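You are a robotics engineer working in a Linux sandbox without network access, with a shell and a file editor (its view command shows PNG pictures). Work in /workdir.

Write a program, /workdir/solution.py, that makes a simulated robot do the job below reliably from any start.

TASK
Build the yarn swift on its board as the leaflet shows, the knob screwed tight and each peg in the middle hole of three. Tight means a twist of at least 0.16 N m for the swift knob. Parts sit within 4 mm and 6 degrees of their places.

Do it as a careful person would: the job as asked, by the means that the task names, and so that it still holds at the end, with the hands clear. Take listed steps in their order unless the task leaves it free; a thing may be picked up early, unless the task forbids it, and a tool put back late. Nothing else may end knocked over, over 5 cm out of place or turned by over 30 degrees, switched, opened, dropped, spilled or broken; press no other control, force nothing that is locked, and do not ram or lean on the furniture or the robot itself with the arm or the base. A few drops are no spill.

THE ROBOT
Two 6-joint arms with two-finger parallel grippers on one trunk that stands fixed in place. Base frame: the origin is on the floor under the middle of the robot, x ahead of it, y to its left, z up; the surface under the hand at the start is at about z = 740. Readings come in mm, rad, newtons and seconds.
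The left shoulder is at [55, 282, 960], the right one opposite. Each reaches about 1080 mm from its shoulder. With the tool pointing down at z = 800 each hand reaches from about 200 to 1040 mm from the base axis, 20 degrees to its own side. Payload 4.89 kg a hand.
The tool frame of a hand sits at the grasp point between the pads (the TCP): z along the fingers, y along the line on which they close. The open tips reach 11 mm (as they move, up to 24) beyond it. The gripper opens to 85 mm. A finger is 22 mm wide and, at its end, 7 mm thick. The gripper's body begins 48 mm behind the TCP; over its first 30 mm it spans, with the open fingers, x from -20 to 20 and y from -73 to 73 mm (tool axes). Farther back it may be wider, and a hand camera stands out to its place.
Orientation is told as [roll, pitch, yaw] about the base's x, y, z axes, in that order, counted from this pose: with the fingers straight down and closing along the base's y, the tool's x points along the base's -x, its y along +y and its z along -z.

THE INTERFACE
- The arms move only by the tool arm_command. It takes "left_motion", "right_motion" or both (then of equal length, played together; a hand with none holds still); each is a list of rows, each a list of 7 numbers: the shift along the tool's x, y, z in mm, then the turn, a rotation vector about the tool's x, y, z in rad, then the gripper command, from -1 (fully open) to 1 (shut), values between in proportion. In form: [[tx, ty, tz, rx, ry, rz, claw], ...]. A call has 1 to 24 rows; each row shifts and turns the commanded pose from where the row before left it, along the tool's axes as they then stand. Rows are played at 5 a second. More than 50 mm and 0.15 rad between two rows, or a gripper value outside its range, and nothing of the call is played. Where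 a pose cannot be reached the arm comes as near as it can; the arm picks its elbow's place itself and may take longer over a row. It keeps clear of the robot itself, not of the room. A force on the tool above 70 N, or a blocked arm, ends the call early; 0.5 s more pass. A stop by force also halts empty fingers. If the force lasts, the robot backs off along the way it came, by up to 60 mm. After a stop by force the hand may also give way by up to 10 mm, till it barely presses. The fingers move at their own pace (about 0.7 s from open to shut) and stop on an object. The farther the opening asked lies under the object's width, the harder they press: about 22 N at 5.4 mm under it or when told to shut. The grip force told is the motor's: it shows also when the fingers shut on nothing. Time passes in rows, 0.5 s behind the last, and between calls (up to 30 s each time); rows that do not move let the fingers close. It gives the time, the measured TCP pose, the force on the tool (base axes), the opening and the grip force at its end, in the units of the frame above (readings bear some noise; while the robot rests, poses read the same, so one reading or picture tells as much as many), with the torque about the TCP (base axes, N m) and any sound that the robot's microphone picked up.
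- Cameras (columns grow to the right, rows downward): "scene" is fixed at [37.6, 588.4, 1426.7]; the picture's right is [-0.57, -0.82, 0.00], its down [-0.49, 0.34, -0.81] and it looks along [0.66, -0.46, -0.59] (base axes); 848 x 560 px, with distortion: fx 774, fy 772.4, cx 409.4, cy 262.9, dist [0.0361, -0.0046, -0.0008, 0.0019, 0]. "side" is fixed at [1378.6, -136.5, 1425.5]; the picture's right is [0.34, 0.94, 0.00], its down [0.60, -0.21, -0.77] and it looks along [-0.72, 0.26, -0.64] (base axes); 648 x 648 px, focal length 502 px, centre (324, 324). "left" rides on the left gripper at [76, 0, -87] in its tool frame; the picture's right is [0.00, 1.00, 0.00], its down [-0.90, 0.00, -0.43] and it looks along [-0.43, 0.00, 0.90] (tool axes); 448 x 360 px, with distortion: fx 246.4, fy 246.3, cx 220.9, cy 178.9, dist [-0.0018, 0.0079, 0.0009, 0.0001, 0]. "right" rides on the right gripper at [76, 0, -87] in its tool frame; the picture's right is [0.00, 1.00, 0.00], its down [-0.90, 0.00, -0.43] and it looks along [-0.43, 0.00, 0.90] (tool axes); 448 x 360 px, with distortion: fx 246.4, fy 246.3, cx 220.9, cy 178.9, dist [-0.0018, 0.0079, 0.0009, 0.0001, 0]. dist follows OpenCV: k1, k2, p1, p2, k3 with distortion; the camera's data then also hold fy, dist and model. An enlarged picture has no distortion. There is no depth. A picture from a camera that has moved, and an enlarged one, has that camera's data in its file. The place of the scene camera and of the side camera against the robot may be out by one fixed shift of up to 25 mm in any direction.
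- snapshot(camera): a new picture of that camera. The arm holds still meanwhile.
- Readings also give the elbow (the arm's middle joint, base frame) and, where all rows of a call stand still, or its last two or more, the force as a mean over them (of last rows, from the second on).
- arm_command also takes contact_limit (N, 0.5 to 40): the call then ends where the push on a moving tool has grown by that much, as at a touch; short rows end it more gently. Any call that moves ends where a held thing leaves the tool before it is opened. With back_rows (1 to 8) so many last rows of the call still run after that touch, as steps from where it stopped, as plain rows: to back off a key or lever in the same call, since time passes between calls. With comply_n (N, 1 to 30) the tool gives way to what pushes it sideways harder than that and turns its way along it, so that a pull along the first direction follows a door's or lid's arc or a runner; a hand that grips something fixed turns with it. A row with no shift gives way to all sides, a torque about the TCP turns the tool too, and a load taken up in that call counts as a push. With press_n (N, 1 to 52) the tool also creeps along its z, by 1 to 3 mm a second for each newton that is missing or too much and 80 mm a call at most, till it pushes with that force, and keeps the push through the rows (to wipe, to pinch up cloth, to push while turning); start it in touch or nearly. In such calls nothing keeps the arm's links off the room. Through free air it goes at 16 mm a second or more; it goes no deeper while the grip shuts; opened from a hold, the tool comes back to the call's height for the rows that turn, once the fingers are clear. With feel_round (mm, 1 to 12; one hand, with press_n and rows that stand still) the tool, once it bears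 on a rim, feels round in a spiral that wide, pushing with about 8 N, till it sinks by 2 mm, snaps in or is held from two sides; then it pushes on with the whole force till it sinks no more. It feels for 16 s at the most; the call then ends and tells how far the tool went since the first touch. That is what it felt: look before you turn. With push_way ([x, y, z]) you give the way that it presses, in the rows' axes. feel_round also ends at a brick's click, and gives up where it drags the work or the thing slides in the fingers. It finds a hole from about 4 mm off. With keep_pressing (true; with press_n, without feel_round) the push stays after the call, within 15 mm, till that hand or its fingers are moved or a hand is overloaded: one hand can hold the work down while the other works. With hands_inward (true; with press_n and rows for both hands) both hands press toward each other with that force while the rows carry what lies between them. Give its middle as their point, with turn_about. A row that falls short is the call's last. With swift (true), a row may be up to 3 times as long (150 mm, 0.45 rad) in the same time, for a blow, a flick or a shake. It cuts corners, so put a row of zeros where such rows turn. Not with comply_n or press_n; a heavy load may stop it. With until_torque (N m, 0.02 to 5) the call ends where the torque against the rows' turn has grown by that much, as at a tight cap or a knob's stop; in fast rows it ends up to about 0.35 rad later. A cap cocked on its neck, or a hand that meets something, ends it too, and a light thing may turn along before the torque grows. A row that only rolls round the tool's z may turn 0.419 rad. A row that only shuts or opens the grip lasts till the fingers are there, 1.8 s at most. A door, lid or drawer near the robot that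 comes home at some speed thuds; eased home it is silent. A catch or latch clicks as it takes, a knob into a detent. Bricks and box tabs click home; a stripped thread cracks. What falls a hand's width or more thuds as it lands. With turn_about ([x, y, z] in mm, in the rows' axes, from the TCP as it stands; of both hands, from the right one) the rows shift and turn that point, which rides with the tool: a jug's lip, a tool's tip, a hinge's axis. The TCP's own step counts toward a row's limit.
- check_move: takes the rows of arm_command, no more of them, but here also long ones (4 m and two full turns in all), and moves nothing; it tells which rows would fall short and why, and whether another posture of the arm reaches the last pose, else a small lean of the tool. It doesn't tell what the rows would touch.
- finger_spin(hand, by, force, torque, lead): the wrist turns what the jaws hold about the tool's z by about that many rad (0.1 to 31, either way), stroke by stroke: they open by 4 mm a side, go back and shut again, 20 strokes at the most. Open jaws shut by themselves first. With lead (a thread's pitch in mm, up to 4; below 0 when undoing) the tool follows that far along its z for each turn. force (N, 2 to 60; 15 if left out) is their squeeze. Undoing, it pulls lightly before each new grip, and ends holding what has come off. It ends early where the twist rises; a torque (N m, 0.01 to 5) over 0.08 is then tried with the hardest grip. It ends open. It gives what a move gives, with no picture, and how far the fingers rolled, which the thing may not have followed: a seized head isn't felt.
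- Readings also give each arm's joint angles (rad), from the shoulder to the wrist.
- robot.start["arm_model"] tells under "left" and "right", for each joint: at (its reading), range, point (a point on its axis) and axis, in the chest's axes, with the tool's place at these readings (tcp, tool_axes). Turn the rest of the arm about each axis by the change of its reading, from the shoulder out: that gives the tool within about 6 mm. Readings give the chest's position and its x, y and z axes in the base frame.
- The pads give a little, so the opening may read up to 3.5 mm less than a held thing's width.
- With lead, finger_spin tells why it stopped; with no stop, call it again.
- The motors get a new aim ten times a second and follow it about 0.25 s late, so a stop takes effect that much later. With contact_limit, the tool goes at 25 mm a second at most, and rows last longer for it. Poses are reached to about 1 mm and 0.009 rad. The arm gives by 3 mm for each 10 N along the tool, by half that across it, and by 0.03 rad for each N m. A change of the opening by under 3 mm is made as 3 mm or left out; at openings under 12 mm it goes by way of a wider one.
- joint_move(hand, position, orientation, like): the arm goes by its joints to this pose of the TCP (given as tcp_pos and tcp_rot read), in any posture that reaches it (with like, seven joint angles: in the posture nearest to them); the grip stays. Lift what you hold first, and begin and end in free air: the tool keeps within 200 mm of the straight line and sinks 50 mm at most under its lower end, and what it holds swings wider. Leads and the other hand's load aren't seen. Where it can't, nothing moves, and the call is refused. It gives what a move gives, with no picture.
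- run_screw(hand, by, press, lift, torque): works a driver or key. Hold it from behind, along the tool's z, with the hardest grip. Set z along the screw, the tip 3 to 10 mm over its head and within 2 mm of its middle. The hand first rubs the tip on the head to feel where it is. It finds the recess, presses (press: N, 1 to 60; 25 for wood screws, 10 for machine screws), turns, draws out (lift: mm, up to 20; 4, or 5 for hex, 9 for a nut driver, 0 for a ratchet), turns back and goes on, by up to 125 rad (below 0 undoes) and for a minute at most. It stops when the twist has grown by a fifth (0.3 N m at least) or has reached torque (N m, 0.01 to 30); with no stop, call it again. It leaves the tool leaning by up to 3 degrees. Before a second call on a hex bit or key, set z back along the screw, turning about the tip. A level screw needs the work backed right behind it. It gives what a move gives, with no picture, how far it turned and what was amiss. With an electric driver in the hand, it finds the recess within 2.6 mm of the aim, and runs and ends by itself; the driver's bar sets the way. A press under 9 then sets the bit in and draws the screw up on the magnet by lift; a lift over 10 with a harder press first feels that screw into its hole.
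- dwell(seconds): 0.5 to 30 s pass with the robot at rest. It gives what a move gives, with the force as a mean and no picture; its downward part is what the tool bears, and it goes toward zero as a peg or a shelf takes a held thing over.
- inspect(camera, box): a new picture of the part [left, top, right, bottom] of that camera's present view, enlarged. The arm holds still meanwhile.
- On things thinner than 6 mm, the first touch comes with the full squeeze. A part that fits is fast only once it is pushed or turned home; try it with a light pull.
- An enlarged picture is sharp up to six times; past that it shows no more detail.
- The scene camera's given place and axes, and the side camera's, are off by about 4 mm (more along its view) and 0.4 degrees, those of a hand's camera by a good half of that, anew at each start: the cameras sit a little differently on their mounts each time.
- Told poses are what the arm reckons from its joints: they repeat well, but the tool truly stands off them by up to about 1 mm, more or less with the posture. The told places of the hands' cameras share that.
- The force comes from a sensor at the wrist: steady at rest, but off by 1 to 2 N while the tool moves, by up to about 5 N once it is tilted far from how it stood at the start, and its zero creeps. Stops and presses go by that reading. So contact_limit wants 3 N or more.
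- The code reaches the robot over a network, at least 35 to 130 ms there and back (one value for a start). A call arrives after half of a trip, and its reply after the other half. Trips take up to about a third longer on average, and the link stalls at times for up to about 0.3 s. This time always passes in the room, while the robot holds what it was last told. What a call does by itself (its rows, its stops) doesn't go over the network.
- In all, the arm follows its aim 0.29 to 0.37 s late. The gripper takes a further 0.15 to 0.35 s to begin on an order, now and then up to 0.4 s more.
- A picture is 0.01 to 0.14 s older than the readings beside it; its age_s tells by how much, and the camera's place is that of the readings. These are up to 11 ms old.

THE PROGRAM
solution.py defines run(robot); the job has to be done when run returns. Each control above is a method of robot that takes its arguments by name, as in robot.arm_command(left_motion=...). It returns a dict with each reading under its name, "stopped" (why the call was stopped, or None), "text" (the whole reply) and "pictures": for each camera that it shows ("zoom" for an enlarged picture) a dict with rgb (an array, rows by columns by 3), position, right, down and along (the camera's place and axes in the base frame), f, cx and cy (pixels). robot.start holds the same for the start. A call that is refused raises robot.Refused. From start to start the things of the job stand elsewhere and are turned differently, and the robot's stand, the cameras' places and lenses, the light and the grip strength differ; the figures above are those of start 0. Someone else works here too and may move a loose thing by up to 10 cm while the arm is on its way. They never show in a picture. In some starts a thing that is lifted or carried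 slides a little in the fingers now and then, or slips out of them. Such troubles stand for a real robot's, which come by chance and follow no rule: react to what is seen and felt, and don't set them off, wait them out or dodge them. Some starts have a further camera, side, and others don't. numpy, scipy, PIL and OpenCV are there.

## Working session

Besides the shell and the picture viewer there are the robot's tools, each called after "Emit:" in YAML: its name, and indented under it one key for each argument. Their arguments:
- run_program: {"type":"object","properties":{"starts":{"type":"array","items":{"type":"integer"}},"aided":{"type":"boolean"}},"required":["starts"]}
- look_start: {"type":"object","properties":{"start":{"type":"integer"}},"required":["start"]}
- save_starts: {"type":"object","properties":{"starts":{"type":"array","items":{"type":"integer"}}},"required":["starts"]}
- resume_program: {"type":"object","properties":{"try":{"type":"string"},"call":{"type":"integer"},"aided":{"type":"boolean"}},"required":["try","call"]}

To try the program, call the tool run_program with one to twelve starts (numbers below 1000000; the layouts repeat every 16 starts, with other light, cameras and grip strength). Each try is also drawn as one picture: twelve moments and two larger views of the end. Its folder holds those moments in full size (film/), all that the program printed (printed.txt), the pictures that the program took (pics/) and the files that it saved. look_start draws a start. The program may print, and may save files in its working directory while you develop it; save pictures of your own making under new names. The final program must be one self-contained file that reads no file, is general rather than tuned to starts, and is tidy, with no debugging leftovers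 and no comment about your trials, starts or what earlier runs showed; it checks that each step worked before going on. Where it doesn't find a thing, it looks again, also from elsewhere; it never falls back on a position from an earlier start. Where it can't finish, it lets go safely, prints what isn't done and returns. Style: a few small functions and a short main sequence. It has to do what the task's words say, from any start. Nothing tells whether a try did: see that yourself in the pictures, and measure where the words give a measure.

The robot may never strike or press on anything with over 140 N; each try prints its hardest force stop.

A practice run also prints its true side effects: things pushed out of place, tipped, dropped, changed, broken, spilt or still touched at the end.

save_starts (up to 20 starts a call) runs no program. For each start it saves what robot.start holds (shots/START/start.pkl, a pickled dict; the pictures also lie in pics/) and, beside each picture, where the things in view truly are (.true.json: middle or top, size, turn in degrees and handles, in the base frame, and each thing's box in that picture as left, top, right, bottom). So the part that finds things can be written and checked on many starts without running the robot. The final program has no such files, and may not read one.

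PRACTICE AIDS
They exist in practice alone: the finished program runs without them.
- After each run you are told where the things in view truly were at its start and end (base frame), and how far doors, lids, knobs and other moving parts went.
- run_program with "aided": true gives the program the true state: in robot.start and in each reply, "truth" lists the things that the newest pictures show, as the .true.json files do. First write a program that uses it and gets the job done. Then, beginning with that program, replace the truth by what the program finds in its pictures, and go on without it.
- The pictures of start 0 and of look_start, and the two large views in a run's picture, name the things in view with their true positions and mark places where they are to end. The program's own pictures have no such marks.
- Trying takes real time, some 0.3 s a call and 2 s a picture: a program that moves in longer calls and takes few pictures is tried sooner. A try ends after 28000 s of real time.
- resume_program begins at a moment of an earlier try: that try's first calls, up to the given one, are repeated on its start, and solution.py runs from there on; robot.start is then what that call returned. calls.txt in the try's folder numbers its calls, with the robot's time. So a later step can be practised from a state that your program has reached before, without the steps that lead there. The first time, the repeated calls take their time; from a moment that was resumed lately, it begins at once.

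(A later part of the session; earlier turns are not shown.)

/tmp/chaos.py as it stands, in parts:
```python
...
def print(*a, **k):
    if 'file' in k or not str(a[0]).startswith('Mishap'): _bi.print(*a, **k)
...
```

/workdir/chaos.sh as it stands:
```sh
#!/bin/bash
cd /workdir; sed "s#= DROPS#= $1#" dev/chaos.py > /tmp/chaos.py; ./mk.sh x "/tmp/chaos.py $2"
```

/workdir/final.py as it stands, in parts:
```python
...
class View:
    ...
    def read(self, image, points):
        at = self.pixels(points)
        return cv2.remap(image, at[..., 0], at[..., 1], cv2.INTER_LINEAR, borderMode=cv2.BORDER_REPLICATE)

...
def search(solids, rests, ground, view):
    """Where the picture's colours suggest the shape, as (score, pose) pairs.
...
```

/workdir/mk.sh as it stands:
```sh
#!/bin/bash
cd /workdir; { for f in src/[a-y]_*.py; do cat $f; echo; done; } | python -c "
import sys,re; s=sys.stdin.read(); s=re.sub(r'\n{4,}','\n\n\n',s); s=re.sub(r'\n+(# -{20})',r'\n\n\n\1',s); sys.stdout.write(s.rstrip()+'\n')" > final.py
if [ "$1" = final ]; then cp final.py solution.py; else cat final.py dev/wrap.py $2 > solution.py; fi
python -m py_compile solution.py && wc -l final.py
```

View /workdir/runs/024_start216/film.png

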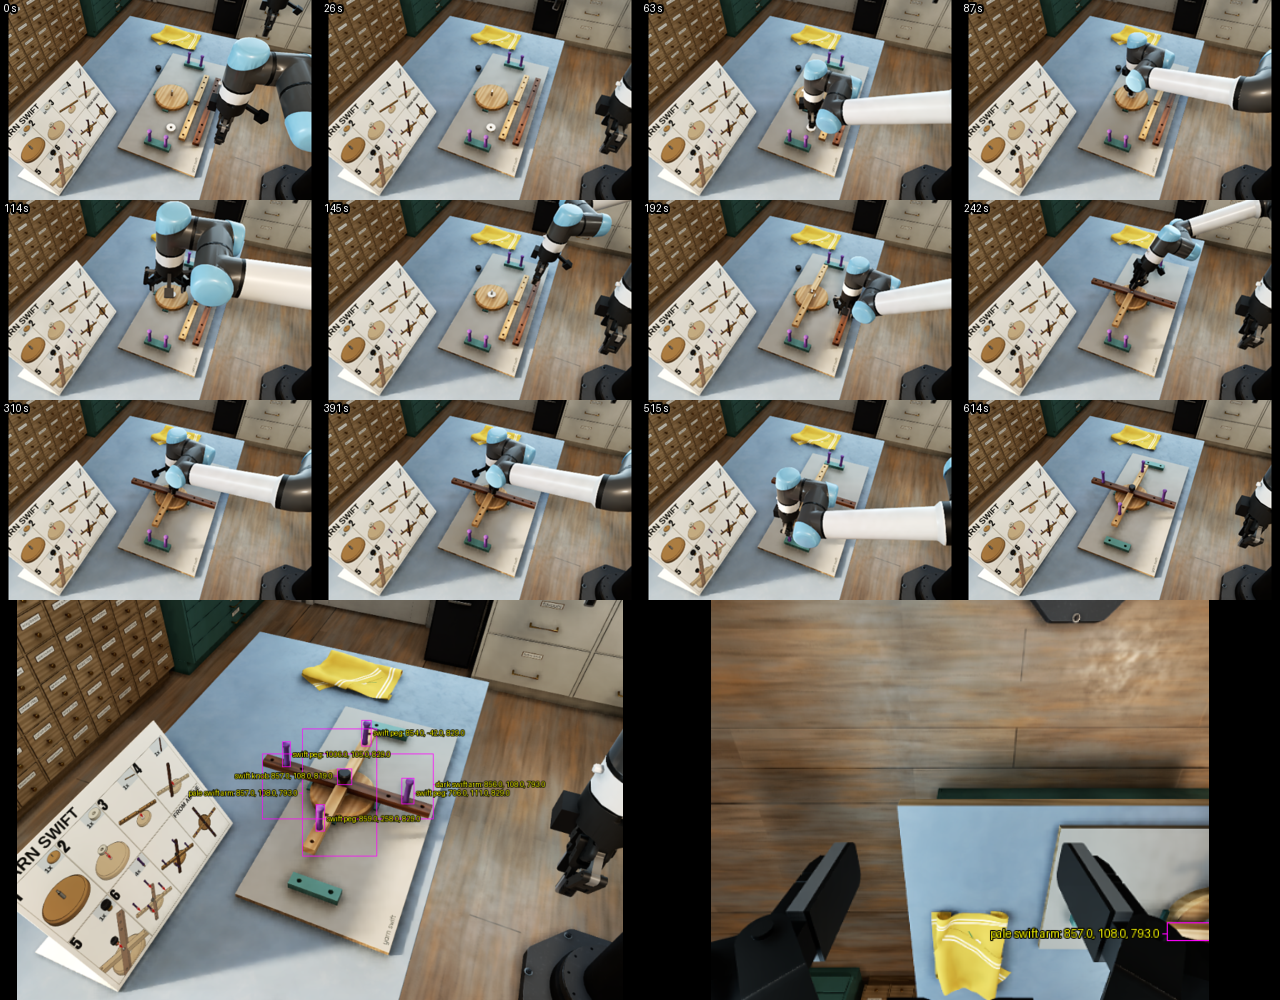

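```bash
cd /workdir && cat dev/chaos.py dev/skipwind.py dev/drops.py dev/lib.py dev/p6.py; grep -h SAVED runs/014_start*/log.txt | head -40; ls runs | tr '\n' ' '
```

```text
# ======== forced drops, for practising recovery ========
_CH = dict(rng=None, count=collections.Counter())
_DROPS = DROPS
_put = put
def put(bench, hand, goal):
    kind = hand.load; robot = hand.robot
    if _CH['rng'] is None: _CH['rng'] = np.random.default_rng(int(abs(robot.start['left_tcp_pos'][0]) * 10 + hand.lens['rgb'].sum()) % 100003 + _DROPS.get('seed', 0))
    rng = _CH['rng']; key = kind.name, len(kind.seats)
    if _CH['count'][key] < _DROPS.get(kind.name, 0):
        _CH['count'][key] += 1
        poses = [hand.pose] + bench.route(hand, shift(z=kind.entry + HOVER) @ goal @ inverse(hand.held)); fine = []
        for a, b in itertools.pairwise(poses):
            n = int(distance(a, b) / 18) + 1; w = spin_of(inverse(a) @ b)
            if distance(a, b) > 1 or np.linalg.norm(w) > .02: fine += [frame(a[:3, :3] @ Rotation.from_rotvec(w * (i + 1) / n).as_matrix(), a[:3, 3] + (b - a)[:3, 3] * (i + 1) / n) for i in range(n)]
        k = int(rng.uniform(*_DROPS.get('range', (0.1, 1))) * len(fine)); first = max(k - 8, 0)
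        if first: hand.move(*fine[:first])
        rows = [[*map(float, (inverse(a) @ b)[:3, 3]), *map(float, spin_of(inverse(a) @ b).clip(-.085, .085)), 1.0 if n < k - first - 1 else 1 - 2 * (kind.width + 12) / OPEN]
                for n, (a, b) in enumerate(itertools.pairwise([hand.pose] + fine[first:k + 4] + [fine[:k + 4][-1]] * 2))]
        hand.note(robot.arm_command(**{hand.name + '_motion': rows})); hand.opening = kind.width + 12; hand.load = None
        _log('! DROP', kind.name, 'at', np.round((fine[k] @ hand.held)[:3, 3] - bench.board[:3, 3]))
        robot.dwell(seconds=4); T = [t for c in ('scene', hand.name) for t in robot.snapshot(camera=c)['truth'] if kind.name.split()[0] in t['name']]
        old = [p[:3, 3] for p in kind.loose] + [(bench.swift @ s)[:3, 3] for s in kind.filled]
        _log('! LANDED', *{'%s/%d/%d' % (np.rint(t['centre'] - bench.board[:3, 3]).astype(int), t['tilt'], t['yaw']) for t in T if all(np.linalg.norm(t['centre'] - p) > 6 for p in old)})
        raise Trouble('drop')
    return _put(bench, hand, goal)
import builtins as _bi
def print(*a, **k):
    if 'file' in k or not str(a[0]).startswith('Mishap'): _bi.print(*a, **k)
def persist(bench, step, *args):
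    last, same, drops = None, 0, 0
    for attempt in range(12):
        try:
            if attempt:
                free_hands(bench)
                if args: survey(bench)
            return step(bench, *args)
        except (Trouble, bench.hands[0].robot.Refused) as trouble:
            _log('! MISHAP', trouble); same = same + 1 if str(trouble) == last != 'drop' else 0; last = str(trouble)
            if same >= _DROPS.get('patience', 1): break
    _log('! GAVE UP')
    if args and args[0].solids is PEG:
        free_hands(bench); args[0].seats.pop(0); args[0].loose = [p for p in args[0].loose if p[2, 2] > .9]; return
    raise Trouble('too many mishaps')
if 'from' in _DROPS:
    def _run(robot):
        bench = _load(robot, _DROPS['from'])
        for kind in bench.empty_seats():
            if kind.name == _DROPS.get('until'): break
            persist(bench, install, kind)
elif 'until' in _DROPS:
    def square_up(bench): pass
    _inst3 = install
    def install(bench, kind):
        if kind.name == _DROPS['until']: _save(bench); raise KeyboardInterrupt
        return _inst3(bench, kind)
    _run1 = _run
    def _run(robot):
        try: _run1(robot)
        except KeyboardInterrupt: pass
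_tighten0 = tighten
def tighten(bench, kind):
    _log('! knob seated'); raise KeyboardInterrupt
import sys,glob,re
for d in sorted([d for a in sys.argv[1:] for d in glob.glob('/workdir/runs/%s*'%a)],key=lambda d:(d[:17],int(d.split('start')[1]))):
    print(d.split('/')[-1],end=' '); on=False
    for l in open(d+'/log.txt').read().split('\n'):
        m=re.match(r'\s*([\d.]+) (.*)',l)
        if not m:
            if l.strip(): print('\n   ',l[:150],end='')
            continue
        t,r=m.groups(); t=t.split('.')[0]
        if r.startswith('! DROP'): print('\n ',t,re.sub(r'\.?\s+',' ',r[7:]).replace('.]',']'),end=' '); on=True
        elif r.startswith('! LANDED'): print('>',re.sub(r'\s+',' ',r[9:]),end=' ')
        elif r.startswith('! MISHAP') and 'drop' not in r: print('| %s !%s'%(t,r[9:]),end=' '); on=True
        elif r.startswith('! GAVE'): print('| GAVE UP',end=' ')
        elif not on: continue
        elif r.strip().startswith('plan'): w=r.split(); print('| %s%s%s'%(w[1][0],w[5].replace('-0','0'),' swap' if r.endswith('None') else ''),end=' ')
        elif r.startswith(('> set_down','> drag')): print(r.split()[1],end=' ')
        elif r.startswith('> put'): print('put',end=' ')
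        elif r.startswith('> tighten'): print('tighten',end=' ')
        elif 'STOP' in r and 'force on the tool changed' not in r and 'torque grew' not in r: print('[%s %s]'%(t,r[r.index('STOP')+5:][:70]),end=' ')
    print()
import sys,glob,pickle,json,numpy as np,cv2
sys.path.insert(0,'/workdir/dev')
for f in sorted(glob.glob('/workdir/src/[a-y]_*.py')): exec(compile(open(f).read(),f,'exec'))
np.set_printoptions(precision=2, suppress=True, linewidth=200)
from vlog import logpics
STARTS=[0,1,2,3,4,5,6,8,10,11,14,15]
def told(c): return frame(np.stack([c['right'],c['down'],c['along']],1),c['position'])
def loadpic(f):
    c=json.load(open(f+'.json')); c={k:(np.array(v) if isinstance(v,list) else v) for k,v in c.items()}
    c['rgb']=cv2.imread(f+'.png')[:,:,::-1].copy(); return c
def draw(view,items,k=2,gamma=.7,tag='',marks=True):
    im=cv2.resize((255*(np.clip(view.rgb[:,:,::-1],0,255)/255)**gamma).astype(np.uint8),None,fx=k,fy=k,interpolation=cv2.INTER_CUBIC)
    for solids,pose in items:
        P,O,T,_=outline(solids,pose,view.eye,view.shows)
        if len(P)==0: continue
        g,c=edges(view,P,O,T,.7)
        ok=(abs(g)<.35+view.grain(P))&(c>.15)
        for u,o in zip(view.pixels(P),ok): cv2.circle(im,tuple(int(16*((a+.5)*k-.5)) for a in u),int(16*max(.8,k*.55)),(0,255,0) if o or not marks else (0,0,255),-1,cv2.LINE_AA,4)
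    cv2.putText(im,tag,(3,16),0,.55,(0,255,255),1,cv2.LINE_AA)
    return im
def sheet(ims,cols,f='/workdir/v/m.png'):
    h=max(i.shape[0] for i in ims); w=max(i.shape[1] for i in ims)
    T=[np.pad(i,((0,h-i.shape[0]),(0,w-i.shape[1]),(0,0))) for i in ims]
    while len(T)%cols: T.append(np.zeros_like(T[0]))
    cv2.imwrite(f,np.vstack([np.hstack(T[k:k+cols]) for k in range(0,len(T),cols)]))
CAL=pickle.load(open('/workdir/dev/cal.pkl','rb'))
def gscreen(w): return gripper(round(w))[0]
def lview(n,entry):
    tag,h,c,p,R,w=entry
    cam=told(c)@CAL[n,h][0]
    return View(c,cam,[(gscreen(w),cam@inverse(CAL[n,h][1]))])
def tune(build,x0,cases,rounds=3,reach=1.5,verbose=True):
    """joint Gauss-Newton on the dimensions, poses refitted"""
    x=np.array(x0,float); poses=[c[1] for c in cases]
    for r in range(rounds):
        sol=build(x); alt=[build(x+.3*e) for e in np.eye(len(x))]
        A=np.eye(len(x))*3; b=np.zeros(len(x)); sc=[]
        for i,(v,T0,slack) in enumerate(cases):
            T,s=fit(sol,T0,v,reach=4,slack=slack); poses[i]=T; sc.append(s)
            P,O,Ti,_=outline(sol,T,v.eye,v.shows)
            if len(P)<10: continue
            g,c=edges(v,P,O,Ti,reach)
            J=[]
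            for a in alt:
                P2,O2,_,_=outline(a,T,v.eye,v.shows)
                rays=unit(P-v.eye); D=P2[None]-P[:,None]; D2=D-(D*rays[:,None]).sum(2,keepdims=True)*rays[:,None]
                k=(np.linalg.norm(D2,axis=2)+3*(1-O@O2.T)).argmin(1); d=D[np.arange(len(P)),k]
                J.append(np.clip((d*(O+O2[k])/2).sum(1)/.3,-1.5,1.5))
            L=np.hstack([np.array(J).T,O,np.cross(P-T[:3,3],O)])
            sg=.1+v.grain(P); w=c/(1+(g/(3*sg))**2)**2/(3*sg)**2
            H=L.T*w@L; h=L.T@(w*g); n=len(x)
            st=1/np.array([*slack[:3],*np.radians(slack[3:])])**2
            H[n:,n:]+=np.diag(st); h[n:]-=st*np.r_[T[:3,3]-T0[:3,3],spin_of(frame(T[:3,:3]@T0[:3,:3].T))]
            K=H[:n,n:]@np.linalg.inv(H[n:,n:]); A+=H[:n,:n]-K@H[n:,:n]; b+=h[:n]-K@h[n:]
        x+=np.clip(np.linalg.solve(A,b),-1,1)
        if verbose: print(x,'score %.2f min %.2f'%(np.mean(sc),np.min(sc)))
    return x,poses
def truths(th,k): return [t for t in th if k in t['name']]
MODELS=dict(washer=WASHER,pale=PALE_ARM,dark=DARK_ARM,knob=KNOB,peg=PEG,pads=PADS)
_FC={}
def fits(run):
    if run not in _FC:
        _FC.clear(); _FC[run]=pickle.load(open(f'/workdir/runs/{run}/fits.pkl','rb'))
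    return _FC[run]
def fview(run,f,screens=True):
    solids=MODELS.get(f['name']) or [Solid(*s) for s in f['solids']]
    sc=[(solids if isinstance(so,str) else [Solid(*s) for s in so],p) for so,p in f['screens']] if screens else []
    v=View(dict(rgb=fits(run)[1][f['n']],f=f['f'],cx=f['c'][0],cy=f['c'][1]),f['camera'],sc); v.raw=fits(run)[1][f['n']]
    return v,solids
def crop(v,pts,size=200,tag='',gamma=.6):
    at=v.pixels(pts); c=(at.min(0)+at.max(0))/2; r=np.ptp(at,axis=0).max()/2; k=size/2/r
    im=cv2.warpAffine(v.raw[:,:,::-1],np.array([[k,0,size/2-k*c[0]],[0,k,size/2-k*c[1]]]),(size,size),flags=cv2.INTER_CUBIC)
    im=(255*(im/255)**gamma).astype(np.uint8); cv2.putText(im,tag,(2,12),0,.4,(0,255,255),1,cv2.LINE_AA); return im
from p1 import *
def upto(b,n):
    for k in b.empty_seats()[:n]: k.loose=[]; b.build_in(k,b.swift@k.seats[0])
def case(n,done,ki,rel):
    b=fake(n); upto(b,done); k=b.kinds[ki]; k.loose=[b.board@rel]; out=''
    for r in range(3):
        t=time.time(); p=choose(b,k)
        if p: out+=' %s cost %.1f grip %s %s -> %s (%.0fs)'%(p.hand.name,p.cost,np.rint(p.grip[:3,3]),desc(p.hand,p.start@p.grip),None if p.goal is None else np.rint(p.goal[:3,3]-b.board[:3,3]),time.time()-t); break
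        try:
            s=choose_slide(b,k,k.loose[0]); h,tool=choose_touch(b,k,k.loose[0],s); out+=' slide %s %s (%.0fs)'%(np.rint(s),desc(h,tool),time.time()-t); k.loose=[shift(*s)@k.loose[0]]
        except Trouble as e: out+=' '+str(e); break
    print(n,k.name,np.rint(rel[:3,3]),out)
A=turn(Z,90)
if __name__=='__main__':
    case(12,1,1,shift(-150,10,9)@A); case(12,1,1,shift(-105,10,9)@A); case(12,2,2,shift(-230,10,-3)@A); case(12,1,1,shift(-180,10,27)@A)
    case(12,1,1,shift(27,0,36)@A@turn(X,156)); case(12,1,1,shift(20,0,38)@A@turn(X,131))
    L=turn(Y,90)
    case(3,7,4,shift(149,148,-3)@L); case(3,7,4,shift(300,-60,-3)@L); case(3,7,4,shift(125,-100,-3)@A@L); case(3,7,4,shift(-63,63,8)@turn(Z,45)@L); case(3,7,4,shift(0,-150,8)@L);case(3,7,4,shift(-20,-150,8)@A@L)
    case(3,7,4,shift(-24,-352,4)@turn(Z,-90)@turn(Y,101)); case(3,0,0,shift(136,-50,-7))
  46.7 SAVED 29 [1, 1, 1, 1, 4]
  77.6 SAVED 50 [0, 1, 1, 1, 4]
 112.2 SAVED 72 [0, 0, 1, 1, 4]
 147.5 SAVED 91 [0, 0, 0, 1, 4]
 382.4 SAVED 190 [0, 0, 0, 0, 4]
  90.1 SAVED 48 [1, 1, 1, 1, 4]
 123.8 SAVED 65 [0, 1, 1, 1, 4]
 150.0 SAVED 81 [0, 0, 1, 1, 4]
 180.1 SAVED 104 [0, 0, 1, 1, 4]
 223.0 SAVED 123 [0, 0, 0, 1, 4]
 463.8 SAVED 224 [0, 0, 0, 0, 4]
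002_start1 004_start13 005_start13 006_start13 007_start13 008_start13 009_start0 009_start1 009_start10 009_start11 009_start14 009_start15 009_start2 009_start3 009_start4 009_start5 009_start6 009_start8 010_start13 011_start0 011_start1 011_start10 011_start11 011_start14 011_start15 011_start2 011_start3 011_start4 011_start5 011_start6 011_start8 012_start0 012_start1 012_start12 012_start13 012_start14 012_start2 012_start7 012_start9 013_start64 013_start65 013_start66 013_start71 013_start73 013_start76 013_start77 013_start78 014_start12 014_start3 015_start3 016_start12 017_start3 018_start12 019_start1 019_start13 019_start4 019_start9 020_start1 020_start15 020_start2 020_start6 021_start1 021_start2 021_start6 021_start7 022_start100 022_start101 022_start104 022_start105 022_start106 022_start107 022_start108 022_start110 022_start111 022_start96 022_start98 022_start99 023_start10 023_start13 023_start15 023_start3 023_start4 023_start5 024_start208 024_start209 024_start210 024_start211 024_start212 024_start213 024_start214 024_start215 024_start216 024_start217 024_start218 024_start219 
```

```bash
cd /workdir && ./chaos.sh "{'peg':1,'range':(0,0.8),'seed':1,'patience':2}"
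```

```text
1308 final.py
```

Emit:
run_program:
  starts: [3,4,6,10,13,15]
  aided: true

```text
start 3: the program ran to its end; ended at 951 s after 492 calls; force stops 0; side effects: none; picture: runs/025_start3/film.png
truly, at the start (base frame, mm): bearing washer middle [735.0, 324.0, 757.0], turned -76.0 degrees; pale swift arm middle [635.0, 110.0, 761.0], turned -90.0 degrees; dark swift arm middle [575.0, 110.0, 761.0], turned -90.0 degrees; swift peg middle [685.0, 380.0, 797.0], turned -90.0 degrees; swift peg middle [755.0, 380.0, 797.0], turned -90.0 degrees; swift peg middle [685.0, -160.0, 797.0], turned -90.0 degrees; swift peg middle [755.0, -160.0, 797.0], turned -90.0 degrees; swift knob middle [830.0, -69.0, 768.0], turned 38.0 degrees; orange t-shirt middle [681.0, 728.0, 772.0], its own corners (two of the hem, then the upper outer ends) [[686.0, 649.0, 741.0], [677.0, 721.0, 741.0], [779.0, 777.0, 741.0], [604.0, 673.0, 741.0]], the middle of its top edge [703.0, 812.0, 745.0], 20% lying open
truly, at the end (base frame, mm): bearing washer middle [756.0, 108.0, 779.0], turned -18.0 degrees; pale swift arm middle [756.0, 108.0, 793.0], turned -90.0 degrees; dark swift arm middle [756.0, 108.0, 793.0], turned -180.0 degrees; swift peg middle [755.0, 257.0, 829.0], turned 143.0 degrees; swift peg middle [906.0, 108.0, 829.0], turned -104.0 degrees; swift peg middle [606.0, 107.0, 829.0], turned -46.0 degrees; swift peg middle [757.0, -43.0, 829.0], turned -80.0 degrees; swift knob middle [756.0, 108.0, 819.0], turned 58.0 degrees
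The yarn swift is built.
clock 951 real 1299 pics 167

start 4: the program ran to its end; ended at 2094 s after 1187 calls; force stops 0; side effects: swift peg0 on the floor; swift peg2 on the floor; picture: runs/025_start4/film.png
truly, at the start (base frame, mm): bearing washer middle [909.0, 325.0, 757.0], turned -80.0 degrees; pale swift arm middle [735.0, 110.0, 761.0], turned -90.0 degrees; dark swift arm middle [675.0, 110.0, 761.0], turned -90.0 degrees; swift peg middle [785.0, 380.0, 797.0], turned -90.0 degrees; swift peg middle [855.0, 380.0, 797.0], turned -90.0 degrees; swift peg middle [785.0, -160.0, 797.0], turned -90.0 degrees; swift peg middle [855.0, -160.0, 797.0], turned -90.0 degrees; swift knob middle [920.0, -40.0, 768.0], turned -90.0 degrees; swift board middle [805.0, 110.0, 755.0], turned -90.0 degrees; swift base middle [855.0, 110.0, 783.0], turned -90.0 degrees
truly, at the end (base frame, mm): bearing washer middle [855.0, 110.0, 779.0], turned -102.0 degrees; pale swift arm middle [854.0, 110.0, 793.0], turned -91.0 degrees; dark swift arm middle [854.0, 110.0, 793.0], turned -1.0 degrees; swift peg middle [489.0, 314.0, 8.0], turned -107.0 degrees; swift peg middle [1004.0, 107.0, 829.0], turned -109.0 degrees; swift peg middle [852.0, -469.0, 8.0], turned -30.0 degrees; swift peg middle [856.0, 260.0, 829.0], turned -65.0 degrees; swift knob middle [854.0, 110.0, 819.0], turned -69.0 degrees
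The yarn swift is built.
clock 2094 real 2447 pics 579

start 6: the program ran to its end; ended at 1410 s after 757 calls; force stops 0; side effects: swift peg0 on the floor; picture: runs/025_start6/film.png
truly, at the start (base frame, mm): bearing washer middle [864.0, 110.0, 757.0], turned 103.0 degrees; pale swift arm middle [735.0, -90.0, 761.0], turned -90.0 degrees; dark swift arm middle [646.0, -115.0, 761.0], turned 95.0 degrees; swift peg middle [785.0, 180.0, 797.0], turned -90.0 degrees; swift peg middle [855.0, 180.0, 797.0], turned -90.0 degrees; swift peg middle [785.0, -360.0, 797.0], turned -90.0 degrees; swift peg middle [855.0, -360.0, 797.0], turned -90.0 degrees; swift knob middle [948.0, -308.0, 768.0], turned 29.0 degrees; swift board middle [805.0, -90.0, 755.0], turned -90.0 degrees
truly, at the end (base frame, mm): bearing washer middle [856.0, -89.0, 779.0], turned 85.0 degrees; pale swift arm middle [857.0, -89.0, 793.0], turned -91.0 degrees; dark swift arm middle [857.0, -89.0, 793.0], turned 0.0 degrees; swift peg middle [470.0, 51.0, 8.0], turned -42.0 degrees; swift peg middle [858.0, 61.0, 829.0], turned -103.0 degrees; swift peg middle [854.0, -239.0, 829.0], turned 43.0 degrees; swift peg middle [1007.0, -88.0, 829.0], turned -80.0 degrees; swift knob middle [856.0, -89.0, 819.0], turned 54.0 degrees
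The yarn swift is built.
clock 1410 real 1815 pics 317

start 10: the program ran to its end; ended at 966 s after 484 calls; force stops 0; side effects: none; picture: runs/025_start10/film.png
truly, at the start (base frame, mm): bearing washer middle [761.0, 53.0, 757.0], turned 121.0 degrees; pale swift arm middle [685.0, -90.0, 761.0], turned -90.0 degrees; dark swift arm middle [625.0, -90.0, 761.0], turned -90.0 degrees; swift peg middle [735.0, 180.0, 797.0], turned -90.0 degrees; swift peg middle [805.0, 180.0, 797.0], turned -90.0 degrees; swift peg middle [735.0, -360.0, 797.0], turned -90.0 degrees; swift peg middle [805.0, -360.0, 797.0], turned -90.0 degrees; swift knob middle [873.0, -311.0, 768.0], turned -168.0 degrees; swift board middle [755.0, -90.0, 755.0], turned -90.0 degrees; swift base middle [805.0, -90.0, 783.0], turned -90.0 degrees
truly, at the end (base frame, mm): bearing washer middle [804.0, -92.0, 779.0], turned 104.0 degrees; pale swift arm middle [805.0, -92.0, 793.0], turned -90.0 degrees; dark swift arm middle [805.0, -92.0, 793.0], turned 180.0 degrees; swift peg middle [655.0, -91.0, 829.0], turned 173.0 degrees; swift peg middle [805.0, 59.0, 829.0], turned -83.0 degrees; swift peg middle [804.0, -242.0, 829.0], turned 171.0 degrees; swift peg middle [955.0, -92.0, 829.0], turned -76.0 degrees; swift knob middle [805.0, -92.0, 819.0], turned -139.0 degrees; orange t-shirt middle [731.0, 528.0, 772.0], its own corners (two of the hem, then the upper outer ends) [[735.0, 449.0, 741.0], [727.0, 521.0, 741.0], [829.0, 577.0, 741.0], [654.0, 473.0, 741.0]], the middle of its top edge [753.0, 612.0, 745.0], 20% lying open
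The yarn swift is built.
clock 966 real 1306 pics 127

start 13: the program ran to its end; ended at 1195 s after 614 calls; force stops 0; side effects: none; picture: runs/025_start13/film.png
truly, at the start (base frame, mm): bearing washer middle [724.0, 94.0, 757.0], turned -38.0 degrees; pale swift arm middle [585.0, -40.0, 761.0], turned -90.0 degrees; dark swift arm middle [525.0, -40.0, 761.0], turned -90.0 degrees; swift peg middle [635.0, 230.0, 797.0], turned -90.0 degrees; swift peg middle [705.0, 230.0, 797.0], turned -90.0 degrees; swift peg middle [635.0, -310.0, 797.0], turned -90.0 degrees; swift peg middle [705.0, -310.0, 797.0], turned -90.0 degrees; swift knob middle [807.0, -180.0, 768.0], turned -34.0 degrees; swift board middle [655.0, -40.0, 755.0], turned -90.0 degrees; swift base middle [705.0, -40.0, 783.0], turned -90.0 degrees; orange t-shirt middle [631.0, 578.0, 772.0], its own corners (two of the hem, then the upper outer ends) [[636.0, 499.0, 741.0], [627.0, 571.0, 741.0], [729.0, 627.0, 741.0], [554.0, 523.0, 741.0]], the middle of its top edge [653.0, 662.0, 745.0], 20% lying open; leaflet middle [1029.0, 217.0, 873.0], turned -103.0 degrees
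truly, at the end (base frame, mm): bearing washer middle [705.0, -40.0, 779.0], turned -94.0 degrees; pale swift arm middle [705.0, -40.0, 793.0], turned -90.0 degrees; dark swift arm middle [706.0, -40.0, 793.0], turned -180.0 degrees; swift peg middle [706.0, -191.0, 829.0], turned 125.0 degrees; swift peg middle [705.0, 110.0, 829.0], turned -85.0 degrees; swift peg middle [555.0, -41.0, 829.0], turned 112.0 degrees; swift peg middle [856.0, -40.0, 829.0], turned -78.0 degrees; swift knob middle [706.0, -40.0, 819.0], turned -9.0 degrees; orange t-shirt middle [631.0, 578.0, 772.0], its own corners (two of the hem, then the upper outer ends) [[636.0, 499.0, 741.0], [627.0, 571.0, 741.0], [729.0, 627.0, 741.0], [554.0, 523.0, 741.0]], the middle of its top edge [653.0, 662.0, 745.0], 20% lying open
The yarn swift is built.
clock 1195 real 1552 pics 171

start 15: the program ran to its end; ended at 809 s after 406 calls; force stops 0; side effects: none; picture: runs/025_start15/film.png
truly, at the start (base frame, mm): bearing washer middle [873.0, 259.0, 757.0], turned -41.0 degrees; pale swift arm middle [735.0, 60.0, 761.0], turned -90.0 degrees; dark swift arm middle [675.0, 60.0, 761.0], turned -90.0 degrees; swift peg middle [785.0, 330.0, 797.0], turned -90.0 degrees; swift peg middle [855.0, 330.0, 797.0], turned -90.0 degrees; swift peg middle [785.0, -210.0, 797.0], turned -90.0 degrees; swift peg middle [855.0, -210.0, 797.0], turned -90.0 degrees; swift knob middle [960.0, -103.0, 768.0], turned 47.0 degrees; swift board middle [805.0, 60.0, 755.0], turned -90.0 degrees
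truly, at the end (base frame, mm): bearing washer middle [856.0, 58.0, 779.0], turned -109.0 degrees; pale swift arm middle [857.0, 58.0, 793.0], turned -91.0 degrees; dark swift arm middle [857.0, 59.0, 793.0], turned -1.0 degrees; swift peg middle [707.0, 60.0, 829.0], turned -106.0 degrees; swift peg middle [1007.0, 57.0, 829.0], turned -105.0 degrees; swift peg middle [859.0, 208.0, 829.0], turned -46.0 degrees; swift peg middle [855.0, -92.0, 829.0], turned -17.0 degrees; swift knob middle [857.0, 58.0, 819.0], turned 65.0 degrees
The yarn swift is built.
clock 809 real 1049 pics 110
```

```bash
cd /workdir && python dev/drops.py 025 | cut -c1-700
```

```text
025_start3 | 146 !the left hand was stopped on its way | l0 put | l0 [245 stopped in row 4 (left hand): the held thing left the tool; the comman] | 245 !the left hand was stopped on its way | l0 put | l-5 put tighten | l-5 
  614 peg at [-69 270 85] > [-68 270 45]/0/-105 | l-5 put | l0 
  697 peg at [-67 269 85] > [-68 271 46]/0/-122 | l0 put | r0 
  813 peg at [ -69 -270 84] > [ -69 -270 46]/0/-103 | r0 put | l0 
  883 peg at [-130 -63 114] > [-127 -76 44]/1/-37 | l0 put 
025_start4 
  411 peg at [ 81 85 115] > [116 106 7]/105/-97 | l-25 put | l-5 
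  519 peg at [ -42 -109 154] > [ -2 -578 -744]/89/-30 | l-25 put drag | l-10 | 900 !the peg is not where it should be drag | 947 !the peg lies where no hand can get at it | l-10 | 1120 !the peg is not where it should be | l15 | 1293 !the peg is not where it should be | l-15 | 1463 !the peg is not where it should be | GAVE UP | l15 | 1474 !the peg is not where it should be drag | l115 set_down | l-65 set_down | 1755 !no peg is seen | 1913 !no peg is seen | 2064 !no peg is seen | GAVE UP 
025_start6 
  410 peg at [ 19 -164 115] > [ 90 -188 9]/89/-29 | r-35 put | l0 
  527 peg at [-69 272 105] > [-70 271 46]/0/-70 | l0 put | r-15 
  596 peg at [-29 16 154] > [-19 25 64]/25/-64 | r90 set_down | r0 put drag | r-25 
  879 peg at [-19 23 139] > [-385 142 -743]/89/-42 | 1039 !no peg is seen | 1195 !no peg is seen | 1350 !no peg is seen | GAVE UP 
025_start10 
  420 peg at [ 8 -176 115] > [ 62 -197 8]/89/142 | r-15 put | l0 
  530 peg at [-70 270 95] > [-69 270 46]/0/-67 | l0 put | r-5 
  598 peg at [-50 150 154] > [-47 111 8]/89/-1 | r90 set_down | r0 put drag drag drag drag | r-65 set_down | 853 !the peg is not in its place | r0 
  892 peg at [-142 -150 84] > [-142 -152 43]/0/102 | r0 put 
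025_start13 
  398 peg at [ -69 -269 94] > [ -69 -269 44]/0/-76 | r-5 put | l0 
  485 peg at [-12 175 115] > [-55 168 7]/89/-89 | l0 put | r0 
  579 peg at [ -27 -199 115] > [ -43 -155 7]/89/-6 | r-45 put drag drag drag drag drag | 758 !the peg is not in its place drag drag drag drag drag | 906 !the peg is not in its place drag drag | r90 set_down | r0 
  1060 peg at [-145 -75 114] > [-148 -144 7]/89/-173 | r-65 set_down | r0 put 
025_start15 
  429 peg at [-45 243 114] > [-48 297 21]/108/4 | l-35 put | l-15 
  510 peg at [-32 -61 155] > [-33 -81 44]/4/-32 | l-5 put | r0 
  599 peg at [ 2 -270 116] > [ 1 -270 45]/0/-110 | r0 put | l-65 set_down | l0 
  739 peg at [-141 136 113] > [-141 148 44]/0/-169 | l0 put 
```

```bash
cd /workdir && for r in 025_start13 025_start10; do echo == $r; grep -E "slide|fit#[0-9]+ peg|> drag|DROP|LANDED|plan" runs/$r/log.txt | awk '$1>575 && $1<1000' | grep -v -E "peg 0\.[0-3]" | cut -c1-170 | awk '/slide \[|LANDED|plan|tilt [789][0-9]/' | head -48; done
```

```text
== 025_start13
 583.6 ! LANDED [ -43 -155    7]/89/-6
 594.2   fit#87 peg 0.98 [648.8 126.2 760.6] tilt 87.6 hd -88.3 moved [ 1.1  0.1 -0.2] err [-0.2 -0.8  0.6] true tilt 89 yaw -89.0
 594.2   fit#88 peg 0.98 [ 659.7 -196.1  760.6] tilt 87.1 hd 171.3 moved [ 2.9 -0.9 -0.5] err [-1.3 -0.1  0.6] true tilt 89 yaw -6.0
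 594.2   plan right cost 9.1 inlean -45 grip [-16.4   0.   53.4] from [648.8 126.2 760.6] tilt 87.6 hd -178.3 to [ 704.9 -190.1  830.3] tilt 0.4 hd 20.5
 606.3   fit#89 peg 0.95 [648.8 126.6 760.8] tilt 87.9 hd -176.2 moved [-0.1  0.4  0.2] err [-0.2 -0.4  0.8] true tilt 89 yaw -89.0
 633.1   slide [-9.   15.59  0.  ]
 656.2   fit#98 peg 0.98 [ 654.6 -180.9  760.9] tilt 88.3 hd 170.9 moved [-5.2 15.2  0.4] err [-2.4  2.1  0.9] true tilt 89 yaw -9.0
 656.2   slide [-5.2  3.   0. ]
 681.4   fit#101 peg 0.98 [ 654.3 -182.2  760.7] tilt 93.3 hd 168.5 moved [-0.3 -1.3 -0.2] err [-1.7 -0.2  0.7] true tilt 89 yaw -9.0
 681.4   slide [-8.69  2.33  0.  ]
 706.4   fit#104 peg 0.96 [ 653.3 -177.1  760.9] tilt 88.4 hd 170.7 moved [-1.   5.1  0.2] err [0.3 3.9 0.9] true tilt 89 yaw -9.0
 706.4   slide [-5.8   1.55  0.  ]
 732.2   fit#107 peg 0.99 [ 654.4 -181.3  760.6] tilt 89.8 hd 170.2 moved [ 1.2 -4.2 -0.2] err [ 0.4 -0.3  0.6] true tilt 89 yaw -9.0
 732.2   slide [-5.8   1.55  0.  ]
 758.0   fit#110 peg 0.97 [ 644.  -179.4  760.9] tilt 87.7 hd 171.9 moved [-10.5   1.9   0.3] err [-1.   0.6  0.9] true tilt 89 yaw -9.0
 776.2   fit#113 peg 0.97 [ 644.1 -180.3  760.6] tilt 87.0 hd 171.8 moved [ 0.2 -0.9 -0.3] err [-0.9 -0.3  0.6] true tilt 89 yaw -9.0
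 776.2   slide [-8.49  8.49  0.  ]
 801.3   fit#116 peg 0.96 [ 638.4 -170.9  761. ] tilt 88.1 hd 172.0 moved [-5.7  9.5  0.4] err [-1.6  2.1  1. ] true tilt 89 yaw -12.0
 801.3   slide [-8.69  2.33  0.  ]
 827.2   fit#119 peg 0.95 [ 634.7 -172.4  760.4] tilt 92.4 hd 170.5 moved [-3.7 -1.5 -0.6] err [-1.3 -0.4  0.4] true tilt 89 yaw 175.0
 827.2   slide [-5.8   1.55  0.  ]
 853.9   fit#122 peg 0.96 [ 635.7 -169.1  760.9] tilt 88.6 hd 171.9 moved [1.  3.3 0.5] err [0.7 2.9 0.9] true tilt 89 yaw 174.0
 853.9   slide [-5.8   1.55  0.  ]
 880.1   fit#125 peg 0.98 [ 636.3 -172.1  760.6] tilt 89.8 hd 171.5 moved [ 0.6 -3.  -0.3] err [ 0.3 -0.1  0.6] true tilt 89 yaw 175.0
 880.1   slide [-7.79  4.5   0.  ]
 906.8   fit#128 peg 0.98 [ 632.1 -168.5  760.4] tilt 87.9 hd 172.3 moved [-4.2  3.6 -0.3] err [-0.9  0.5  0.4] true tilt 89 yaw 173.0
 924.5   fit#131 peg 0.98 [ 632.  -169.2  759.9] tilt 87.1 hd 172.2 moved [-0.1 -0.7 -0.4] err [-1.  -0.2 -0.1] true tilt 89 yaw 173.0
 924.5   slide [-5.2  3.   0. ]
 948.2   fit#134 peg 0.97 [ 631.  -166.8  759.9] tilt 88.2 hd 172.0 moved [-1.   2.4 -0. ] err [-1.   0.2 -0.1] true tilt 89 yaw 172.0
 948.2   slide [-7.79  4.5   0.  ]
 973.5   fit#137 peg 0.98 [ 628.1 -164.3  759.7] tilt 92.4 hd 170.9 moved [-2.9  2.6 -0.2] err [-1.9 -0.3 -0.3] true tilt 89 yaw 172.0
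 973.5   plan right cost 13.7 inlean 90 grip [21.2  0.  37. ] from [ 628.1 -164.3  759.7] tilt 92.4 hd 80.8 to [ 562.9 -189.3  796.3] tilt 0.0 hd -72.5
 986.4   fit#138 peg 0.95 [ 628.8 -165.6  759. ] tilt 89.5 hd -104.4 moved [ 0.7 -1.3 -0.8] err [-1.2 -1.6 -1. ] true tilt 89 yaw 172.0
== 025_start10
 603.1 ! LANDED [-47 111   8]/89/-1
 613.8   fit#80 peg 0.96 [ 865.7 -287.   760.3] tilt 92.1 hd 139.9 moved [ 1.3 -0.4 -0.3] err [-0.3  0.   0.3] true tilt 89 yaw 142.0
 613.8   fit#81 peg 0.95 [757.   21.  760.4] tilt 88.9 hd 5.5 moved [ 1.6  2.2 -0.1] err [ 0.  -0.   0.4] true tilt 89 yaw -1.0
 613.8   plan right cost 14.3 inlean 90 grip [21.2  0.  37. ] from [ 865.7 -287.   760.3] tilt 92.1 hd 49.9 to [ 664.1 -240.1  795.8] tilt 0.0 hd -76.1
 625.7   fit#82 peg 0.95 [ 865.5 -287.3  759.7] tilt 89.2 hd -136.1 moved [-0.1 -0.3 -0.6] err [-0.5 -0.3 -0.3] true tilt 89 yaw 142.0
 658.9   fit#85 peg 0.97 [755.6  21.8 760.4] tilt 90.2 hd 6.1 moved [-1.4  0.8 -0.1] err [-1.4  0.8  0.4] true tilt 89 yaw -1.0
 658.9   plan right cost 4.5 inlean -0 grip [-0.   0.  48.2] from [ 662.6 -239.2  795.7] tilt 0.1 hd 3.8 to [ 802.3 -241.1  829.2] tilt 0.3 hd 4.0
 690.9   slide [-12.    20.78   0.  ]
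 722.6   fit#95 peg 0.96 [753.8  23.3 760.2] tilt 88.9 hd 3.0 moved [-1.9  1.5 -0.1] err [-0.2 -0.7  0.2] true tilt 89 yaw 0.0
 722.6   slide [-12.    20.78   0.  ]
 752.1   fit#98 peg 0.97 [743.2  46.4 760.3] tilt 90.4 hd 3.2 moved [-10.6  23.1   0.1] err [0.2 2.4 0.3] true tilt 89 yaw 0.0
 752.1   slide [-10.39  -6.     0.  ]
 779.9   fit#101 peg 0.96 [740.4  40.5 760.5] tilt 88.8 hd 3.1 moved [-2.8 -5.8  0.1] err [0.4 0.5 0.5] true tilt 89 yaw 2.0
 779.9   slide [-10.39  -6.     0.  ]
 807.3   fit#104 peg 0.97 [734.2  35.5 760. ] tilt 87.5 hd 2.4 moved [-6.1 -5.1 -0.4] err [-0.8  0.5  0. ] true tilt 89 yaw 3.0
 807.3   plan right cost 14.5 inlean -65 grip [-21.1   0.   46.8] from [734.2  35.5 760. ] tilt 87.5 hd -87.6 to [ 664.1 -240.1  795.8] tilt 0.0 hd 27.9
 827.0   fit#105 peg 0.99 [735.   35.7 759.7] tilt 88.2 hd -87.4 moved [ 0.7  0.3 -0.3] err [-0.   0.7 -0.3] true tilt 89 yaw 3.0
 869.5   plan right cost 4.7 inlean -0 grip [-0.   0.  48.2] from [ 660.9 -239.3  795.7] tilt 0.8 hd 86.7 to [652.8 -91.  827.9] tilt 0.2 hd 17.2
 896.6 ! LANDED [-142 -152   43]/0/102
 917.7   plan right cost 4.6 inlean -0 grip [-0.   0.  48.2] from [ 661.7 -241.4  795.7] tilt 0.1 hd -77.1 to [653.7 -92.  830.1] tilt 0.3 hd 14.9
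```

```bash
cd /workdir && cat dev/p1.py; grep -A12 -m2 "> drag" runs/025_start13/log.txt | cut -c1-200
```

```text
from lib import *
import time,types
def fake(n):
    r=types.SimpleNamespace(start=pickle.load(open(f'/workdir/shots/{n}/start.pkl','rb')))
    T={}
    for f in glob.glob(f'/workdir/shots/{n}/pics/*.true.json'):
        for t in json.load(open(f))['things']: T[t['name']]=t
    b=Bench(r); S=np.array(T['pale swift arm']['centre'])+[120,0,-9]; b.board=b.swift=shift(*S)
    W,P,D,K,G=b.kinds
    W.loose=[shift(*T['bearing washer']['centre'])]; P.loose=[shift(*T['pale swift arm']['centre'])@turn(Z,90)]
    t=T['dark swift arm']; D.loose=[shift(*t['centre'])@turn(Z,t['yaw'])@turn(X,-t['tilt'])]
    t=T['swift knob']; K.loose=[shift(*t['centre'])@turn(Z,{66:10,67:-10}.get(t['tilt'],0))@turn(Y,t['tilt'])]
    G.loose=[b.board@shift(x,y,45.5) for x in (0,-70) for y in (270,-270)]
    for h in b.hands: h.pose=h.home
    return b
def desc(h,T):
    j=h.joints(T[:3,3],T[:3,2]); return 'lean %2.0f roll %4.0f str %3.0f'%(angle(T[:3,2],-Z),np.degrees(h.posture(T)[6]),np.linalg.norm(j[2]-h.shoulder))
if __name__=='__main__':
  for n in map(int,sys.argv[1:]):
    b=fake(n); print('L',n,b.board[:3,3])
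    for k in b.kinds:
        while k.seats:
            t=time.time()
            try: p=choose(b,k)
            except Trouble as e: print('  !!',e); k.seats.pop(0); continue
            t=time.time()-t; h=p.hand; num=[i for i,g in enumerate(k.grips) if np.allclose(g,p.grip)][0]
            h.opening=h.width=k.opening
            try:
                r1=b.route(h,p.start@p.grip@shift(z=-45))
                k.loose=[q for q in k.loose if distance(q,p.start)>1]
                h.pose=shift(z=k.entry+10)@p.start@p.grip; h.load=k; h.held=inverse(p.grip); h.opening=0; h.width=k.width
                r2=b.route(h,shift(z=k.entry+9)@p.goal@p.grip); rr=f'{len(r1)} {len(r2)} top {max(q[2,3] for q in r2):.0f}'
            except Trouble as e: rr='!! '+str(e)
            h.load=None; h.pose=p.goal@p.grip@shift(z=-45)
            direct=distance(p.goal,b.swift@k.seats[0])<1
            print(f'  {k.name:8} {h.name[0]} cost {p.cost:5.1f} inlean {np.degrees(np.arctan2(-p.grip[0,2],-p.grip[2,2])):4.0f} depth {k.depths[num]:2} x {p.grip[0,3]:3.0f} | {desc(h,p.start@p.grip)} | {desc(h,p.goal@p.grip)} | {rr} {t:.1f}s','' if direct else f'VIA {p.goal[:3,3]-b.board[:3,3]} tilt {angle(p.goal[:3,2],Z):.0f}')
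            if direct:
                s=k.seats.pop(0); s=shift(z=67) if k.name=='knob' else s
                b.built+=[Solid(carry(s,o.corners),o.tint,o.hollow) for o in k.solids]
            else:
                g=p.goal
                if 90<angle(g[:3,2],Z)<120: g=frame((turn(unit(np.cross(g[:3,2],Z)),34)@g)[:3,:3],[*g[:2,3],767])
                k.loose.append(g)
 633.1 > drag peg
 633.1 > choose_slide peg
 633.1   slide [-9.   15.59  0.  ]
 635.3    cmd r 2  [672.7, -203.4, 927.8] w 0.0 f [1.1, -2.1, 0.5] mz 0.12 q4 1.98 q7 -0.25  
 638.5    cmd r 12  [657.2, -217.8, 806.6] w 0.0 f [0.3, 0.2, 0.5] mz 0.01 q4 1.76 q7 -0.15  
 641.2    cmd r 16 {'contact_limit': 4} [656.3, -217.5, 791.8] w 0.0 f [0.0, 0.2, 0.7] mz 0.0 q4 1.77 q7 -0.15 STOP stopped in row 11 (right hand): the force on the tool changed by as much as was aske
 643.5    cmd r 8 {'press_n': 5, 'push_way': [0.003999989333341988, -0.001999982666698934, 0.9999900000273332]} [647.4, -202.7, 791.6] w 0.0 f [0.5, -2.3, 4.4] mz -0.01 q4 1.78 q7 -0.12  
 645.0    cmd r 4  [646.9, -202.2, 817.7] w 0.0 f [-0.1, -0.1, -0.2] mz -0.01 q4 1.76 q7 -0.12  
 646.7    cmd r 2  [646.9, -202.2, 817.7] w 30.9 f [-0.1, 0.1, -0.2] mz -0.01 q4 1.76 q7 -0.12  
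 646.7 > survey
 650.8    cmd r 17  [450.0, -420.8, 1099.3] w 30.9 f [0.2, -0.2, -0.2] mz 0.0 q4 1.93 q7 -0.36  
 654.5    cmd l 15  [530.6, 151.0, 1192.3] w 30.9 f [0.1, 0.5, -0.2] mz -0.02 q4 1.50 q7 0.28  
 656.2    cmd l 2  [530.5, 150.9, 1192.3] w 85.3 f [-0.2, 0.8, -0.1] mz -0.03 q4 1.50 q7 0.28  
--
 656.2 > drag peg
 656.2 > choose_slide peg
 656.2   slide [-5.2  3.   0. ]
 660.2    cmd r 2  [450.1, -420.8, 1099.3] w 0.0 f [0.3, 0.1, 0.0] mz 0.01 q4 1.93 q7 -0.36  
 664.0    cmd l 15  [450.4, 420.2, 1099.6] w 85.3 f [0.0, -0.5, -0.6] mz -0.01 q4 1.93 q7 -0.35  
 668.4    cmd r 18  [652.2, -203.0, 806.3] w 0.0 f [-0.2, 0.5, -0.4] mz 0.01 q4 1.75 q7 -0.12  
 670.9    cmd r 16 {'contact_limit': 4} [651.4, -203.3, 791.8] w 0.0 f [-0.6, 0.3, 1.1] mz 0.01 q4 1.76 q7 -0.12 STOP stopped in row 10 (right hand): the force on the tool changed by as much as was as
 672.2    cmd r 3 {'press_n': 5, 'push_way': [0.003999989333341989, 0.001999982666698934, 0.9999900000273333]} [646.9, -201.6, 792.1] w 0.0 f [-1.2, -2.7, 5.1] mz 0.0 q4 1.77 q7 -0.12  
 673.7    cmd r 4  [646.7, -200.9, 817.6] w 0.0 f [-0.2, 0.0, -1.3] mz 0.0 q4 1.76 q7 -0.12  
 675.4    cmd r 2  [646.7, -200.9, 817.7] w 30.9 f [0.2, 0.1, -1.0] mz -0.01 q4 1.76 q7 -0.12  
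 675.4 > survey
 679.5    cmd r 17  [527.8, -228.4, 1192.6] w 30.9 f [0.3, -0.4, -0.2] mz -0.01 q4 1.58 q7 0.14  
 681.4    cmd r 2  [527.8, -228.3, 1192.6] w 85.3 f [0.2, -0.3, -0.6] mz -0.01 q4 1.58 q7 0.14  
```

```bash
cd /workdir && cat > dev/slips.py <<'E'
import sys,glob,re
seen=set(); tries=0
for d in sorted(glob.glob('/workdir/runs/*')):
    try: L=open(d+'/log.txt').read().split('\n')
    except FileNotFoundError: continue
    if d.split('/')[-1][:3]<(sys.argv[1] if len(sys.argv)>1 else '011'): continue
    tries+=1; kind=step=''; t0=0; n=0
    for l in L:
        m=re.match(r'\s*([\d.]+) (.*)',l)
        if not m: continue
        t,r=float(m.group(1)),m.group(2)
        if r.startswith('> take'): kind=r[7:]; n=0
        if r.startswith('> '): step=r[2:].split()[0]
        if 'cmd' in r and 'held thing left' in r: print(d.split('/')[-1],t,kind,step,re.search(r'cmd (.*?) w',r).group(1),re.search(r'row \d+',r).group(0))
print(tries)
E
python dev/slips.py
```

```text
011_start0 101.4 pale arm put r 10  [725.8, 40.4, 863.3] row 7
012_start1 655.0 pale arm set_down r 13  [664.8, -230.6, 853.8] row 11
012_start12 207.6 pale arm take r 5  [635.3, -8.5, 824.6] row 5
013_start65 488.4 peg put l 15  [667.0, -20.2, 915.9] row 12
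013_start71 279.1 dark arm put r 23  [675.3, -85.3, 920.2] row 4
014_start3 165.5 dark arm put l 19  [678.1, 122.3, 875.2] row 13
020_start1 113.8 pale arm take r 5  [684.5, -8.5, 823.5] row 5
020_start1 199.5 pale arm take r 5  [683.5, -5.7, 823.5] row 5
021_start1 76.5 washer take l 6  [857.0, 93.6, 830.6] row 6
021_start1 570.4 pale arm take l 5  [647.7, -70.0, 823.3] row 5
022_start106 413.3 peg take r 4  [732.4, -359.0, 874.0] row 4
022_start108 112.6 pale arm take r 5  [634.6, -8.3, 823.2] row 5
022_start108 224.0 dark arm put r 24  [621.5, -70.0, 934.4] row 14
022_start111 500.6 peg take r 4  [855.2, -209.6, 875.3] row 4
022_start99 72.4 washer put l 20  [737.4, 305.5, 872.3] row 7
023_start10 324.8 washer line_up r 23 {'contact_limit': 5} [804.6, -90.0, 821.9] row 12
025_start3 146.9 pale arm take l 5  [636.6, 78.6, 824.0] row 5
025_start3 245.1 dark arm take l 4  [575.8, 155.3, 815.6] row 4
70
```

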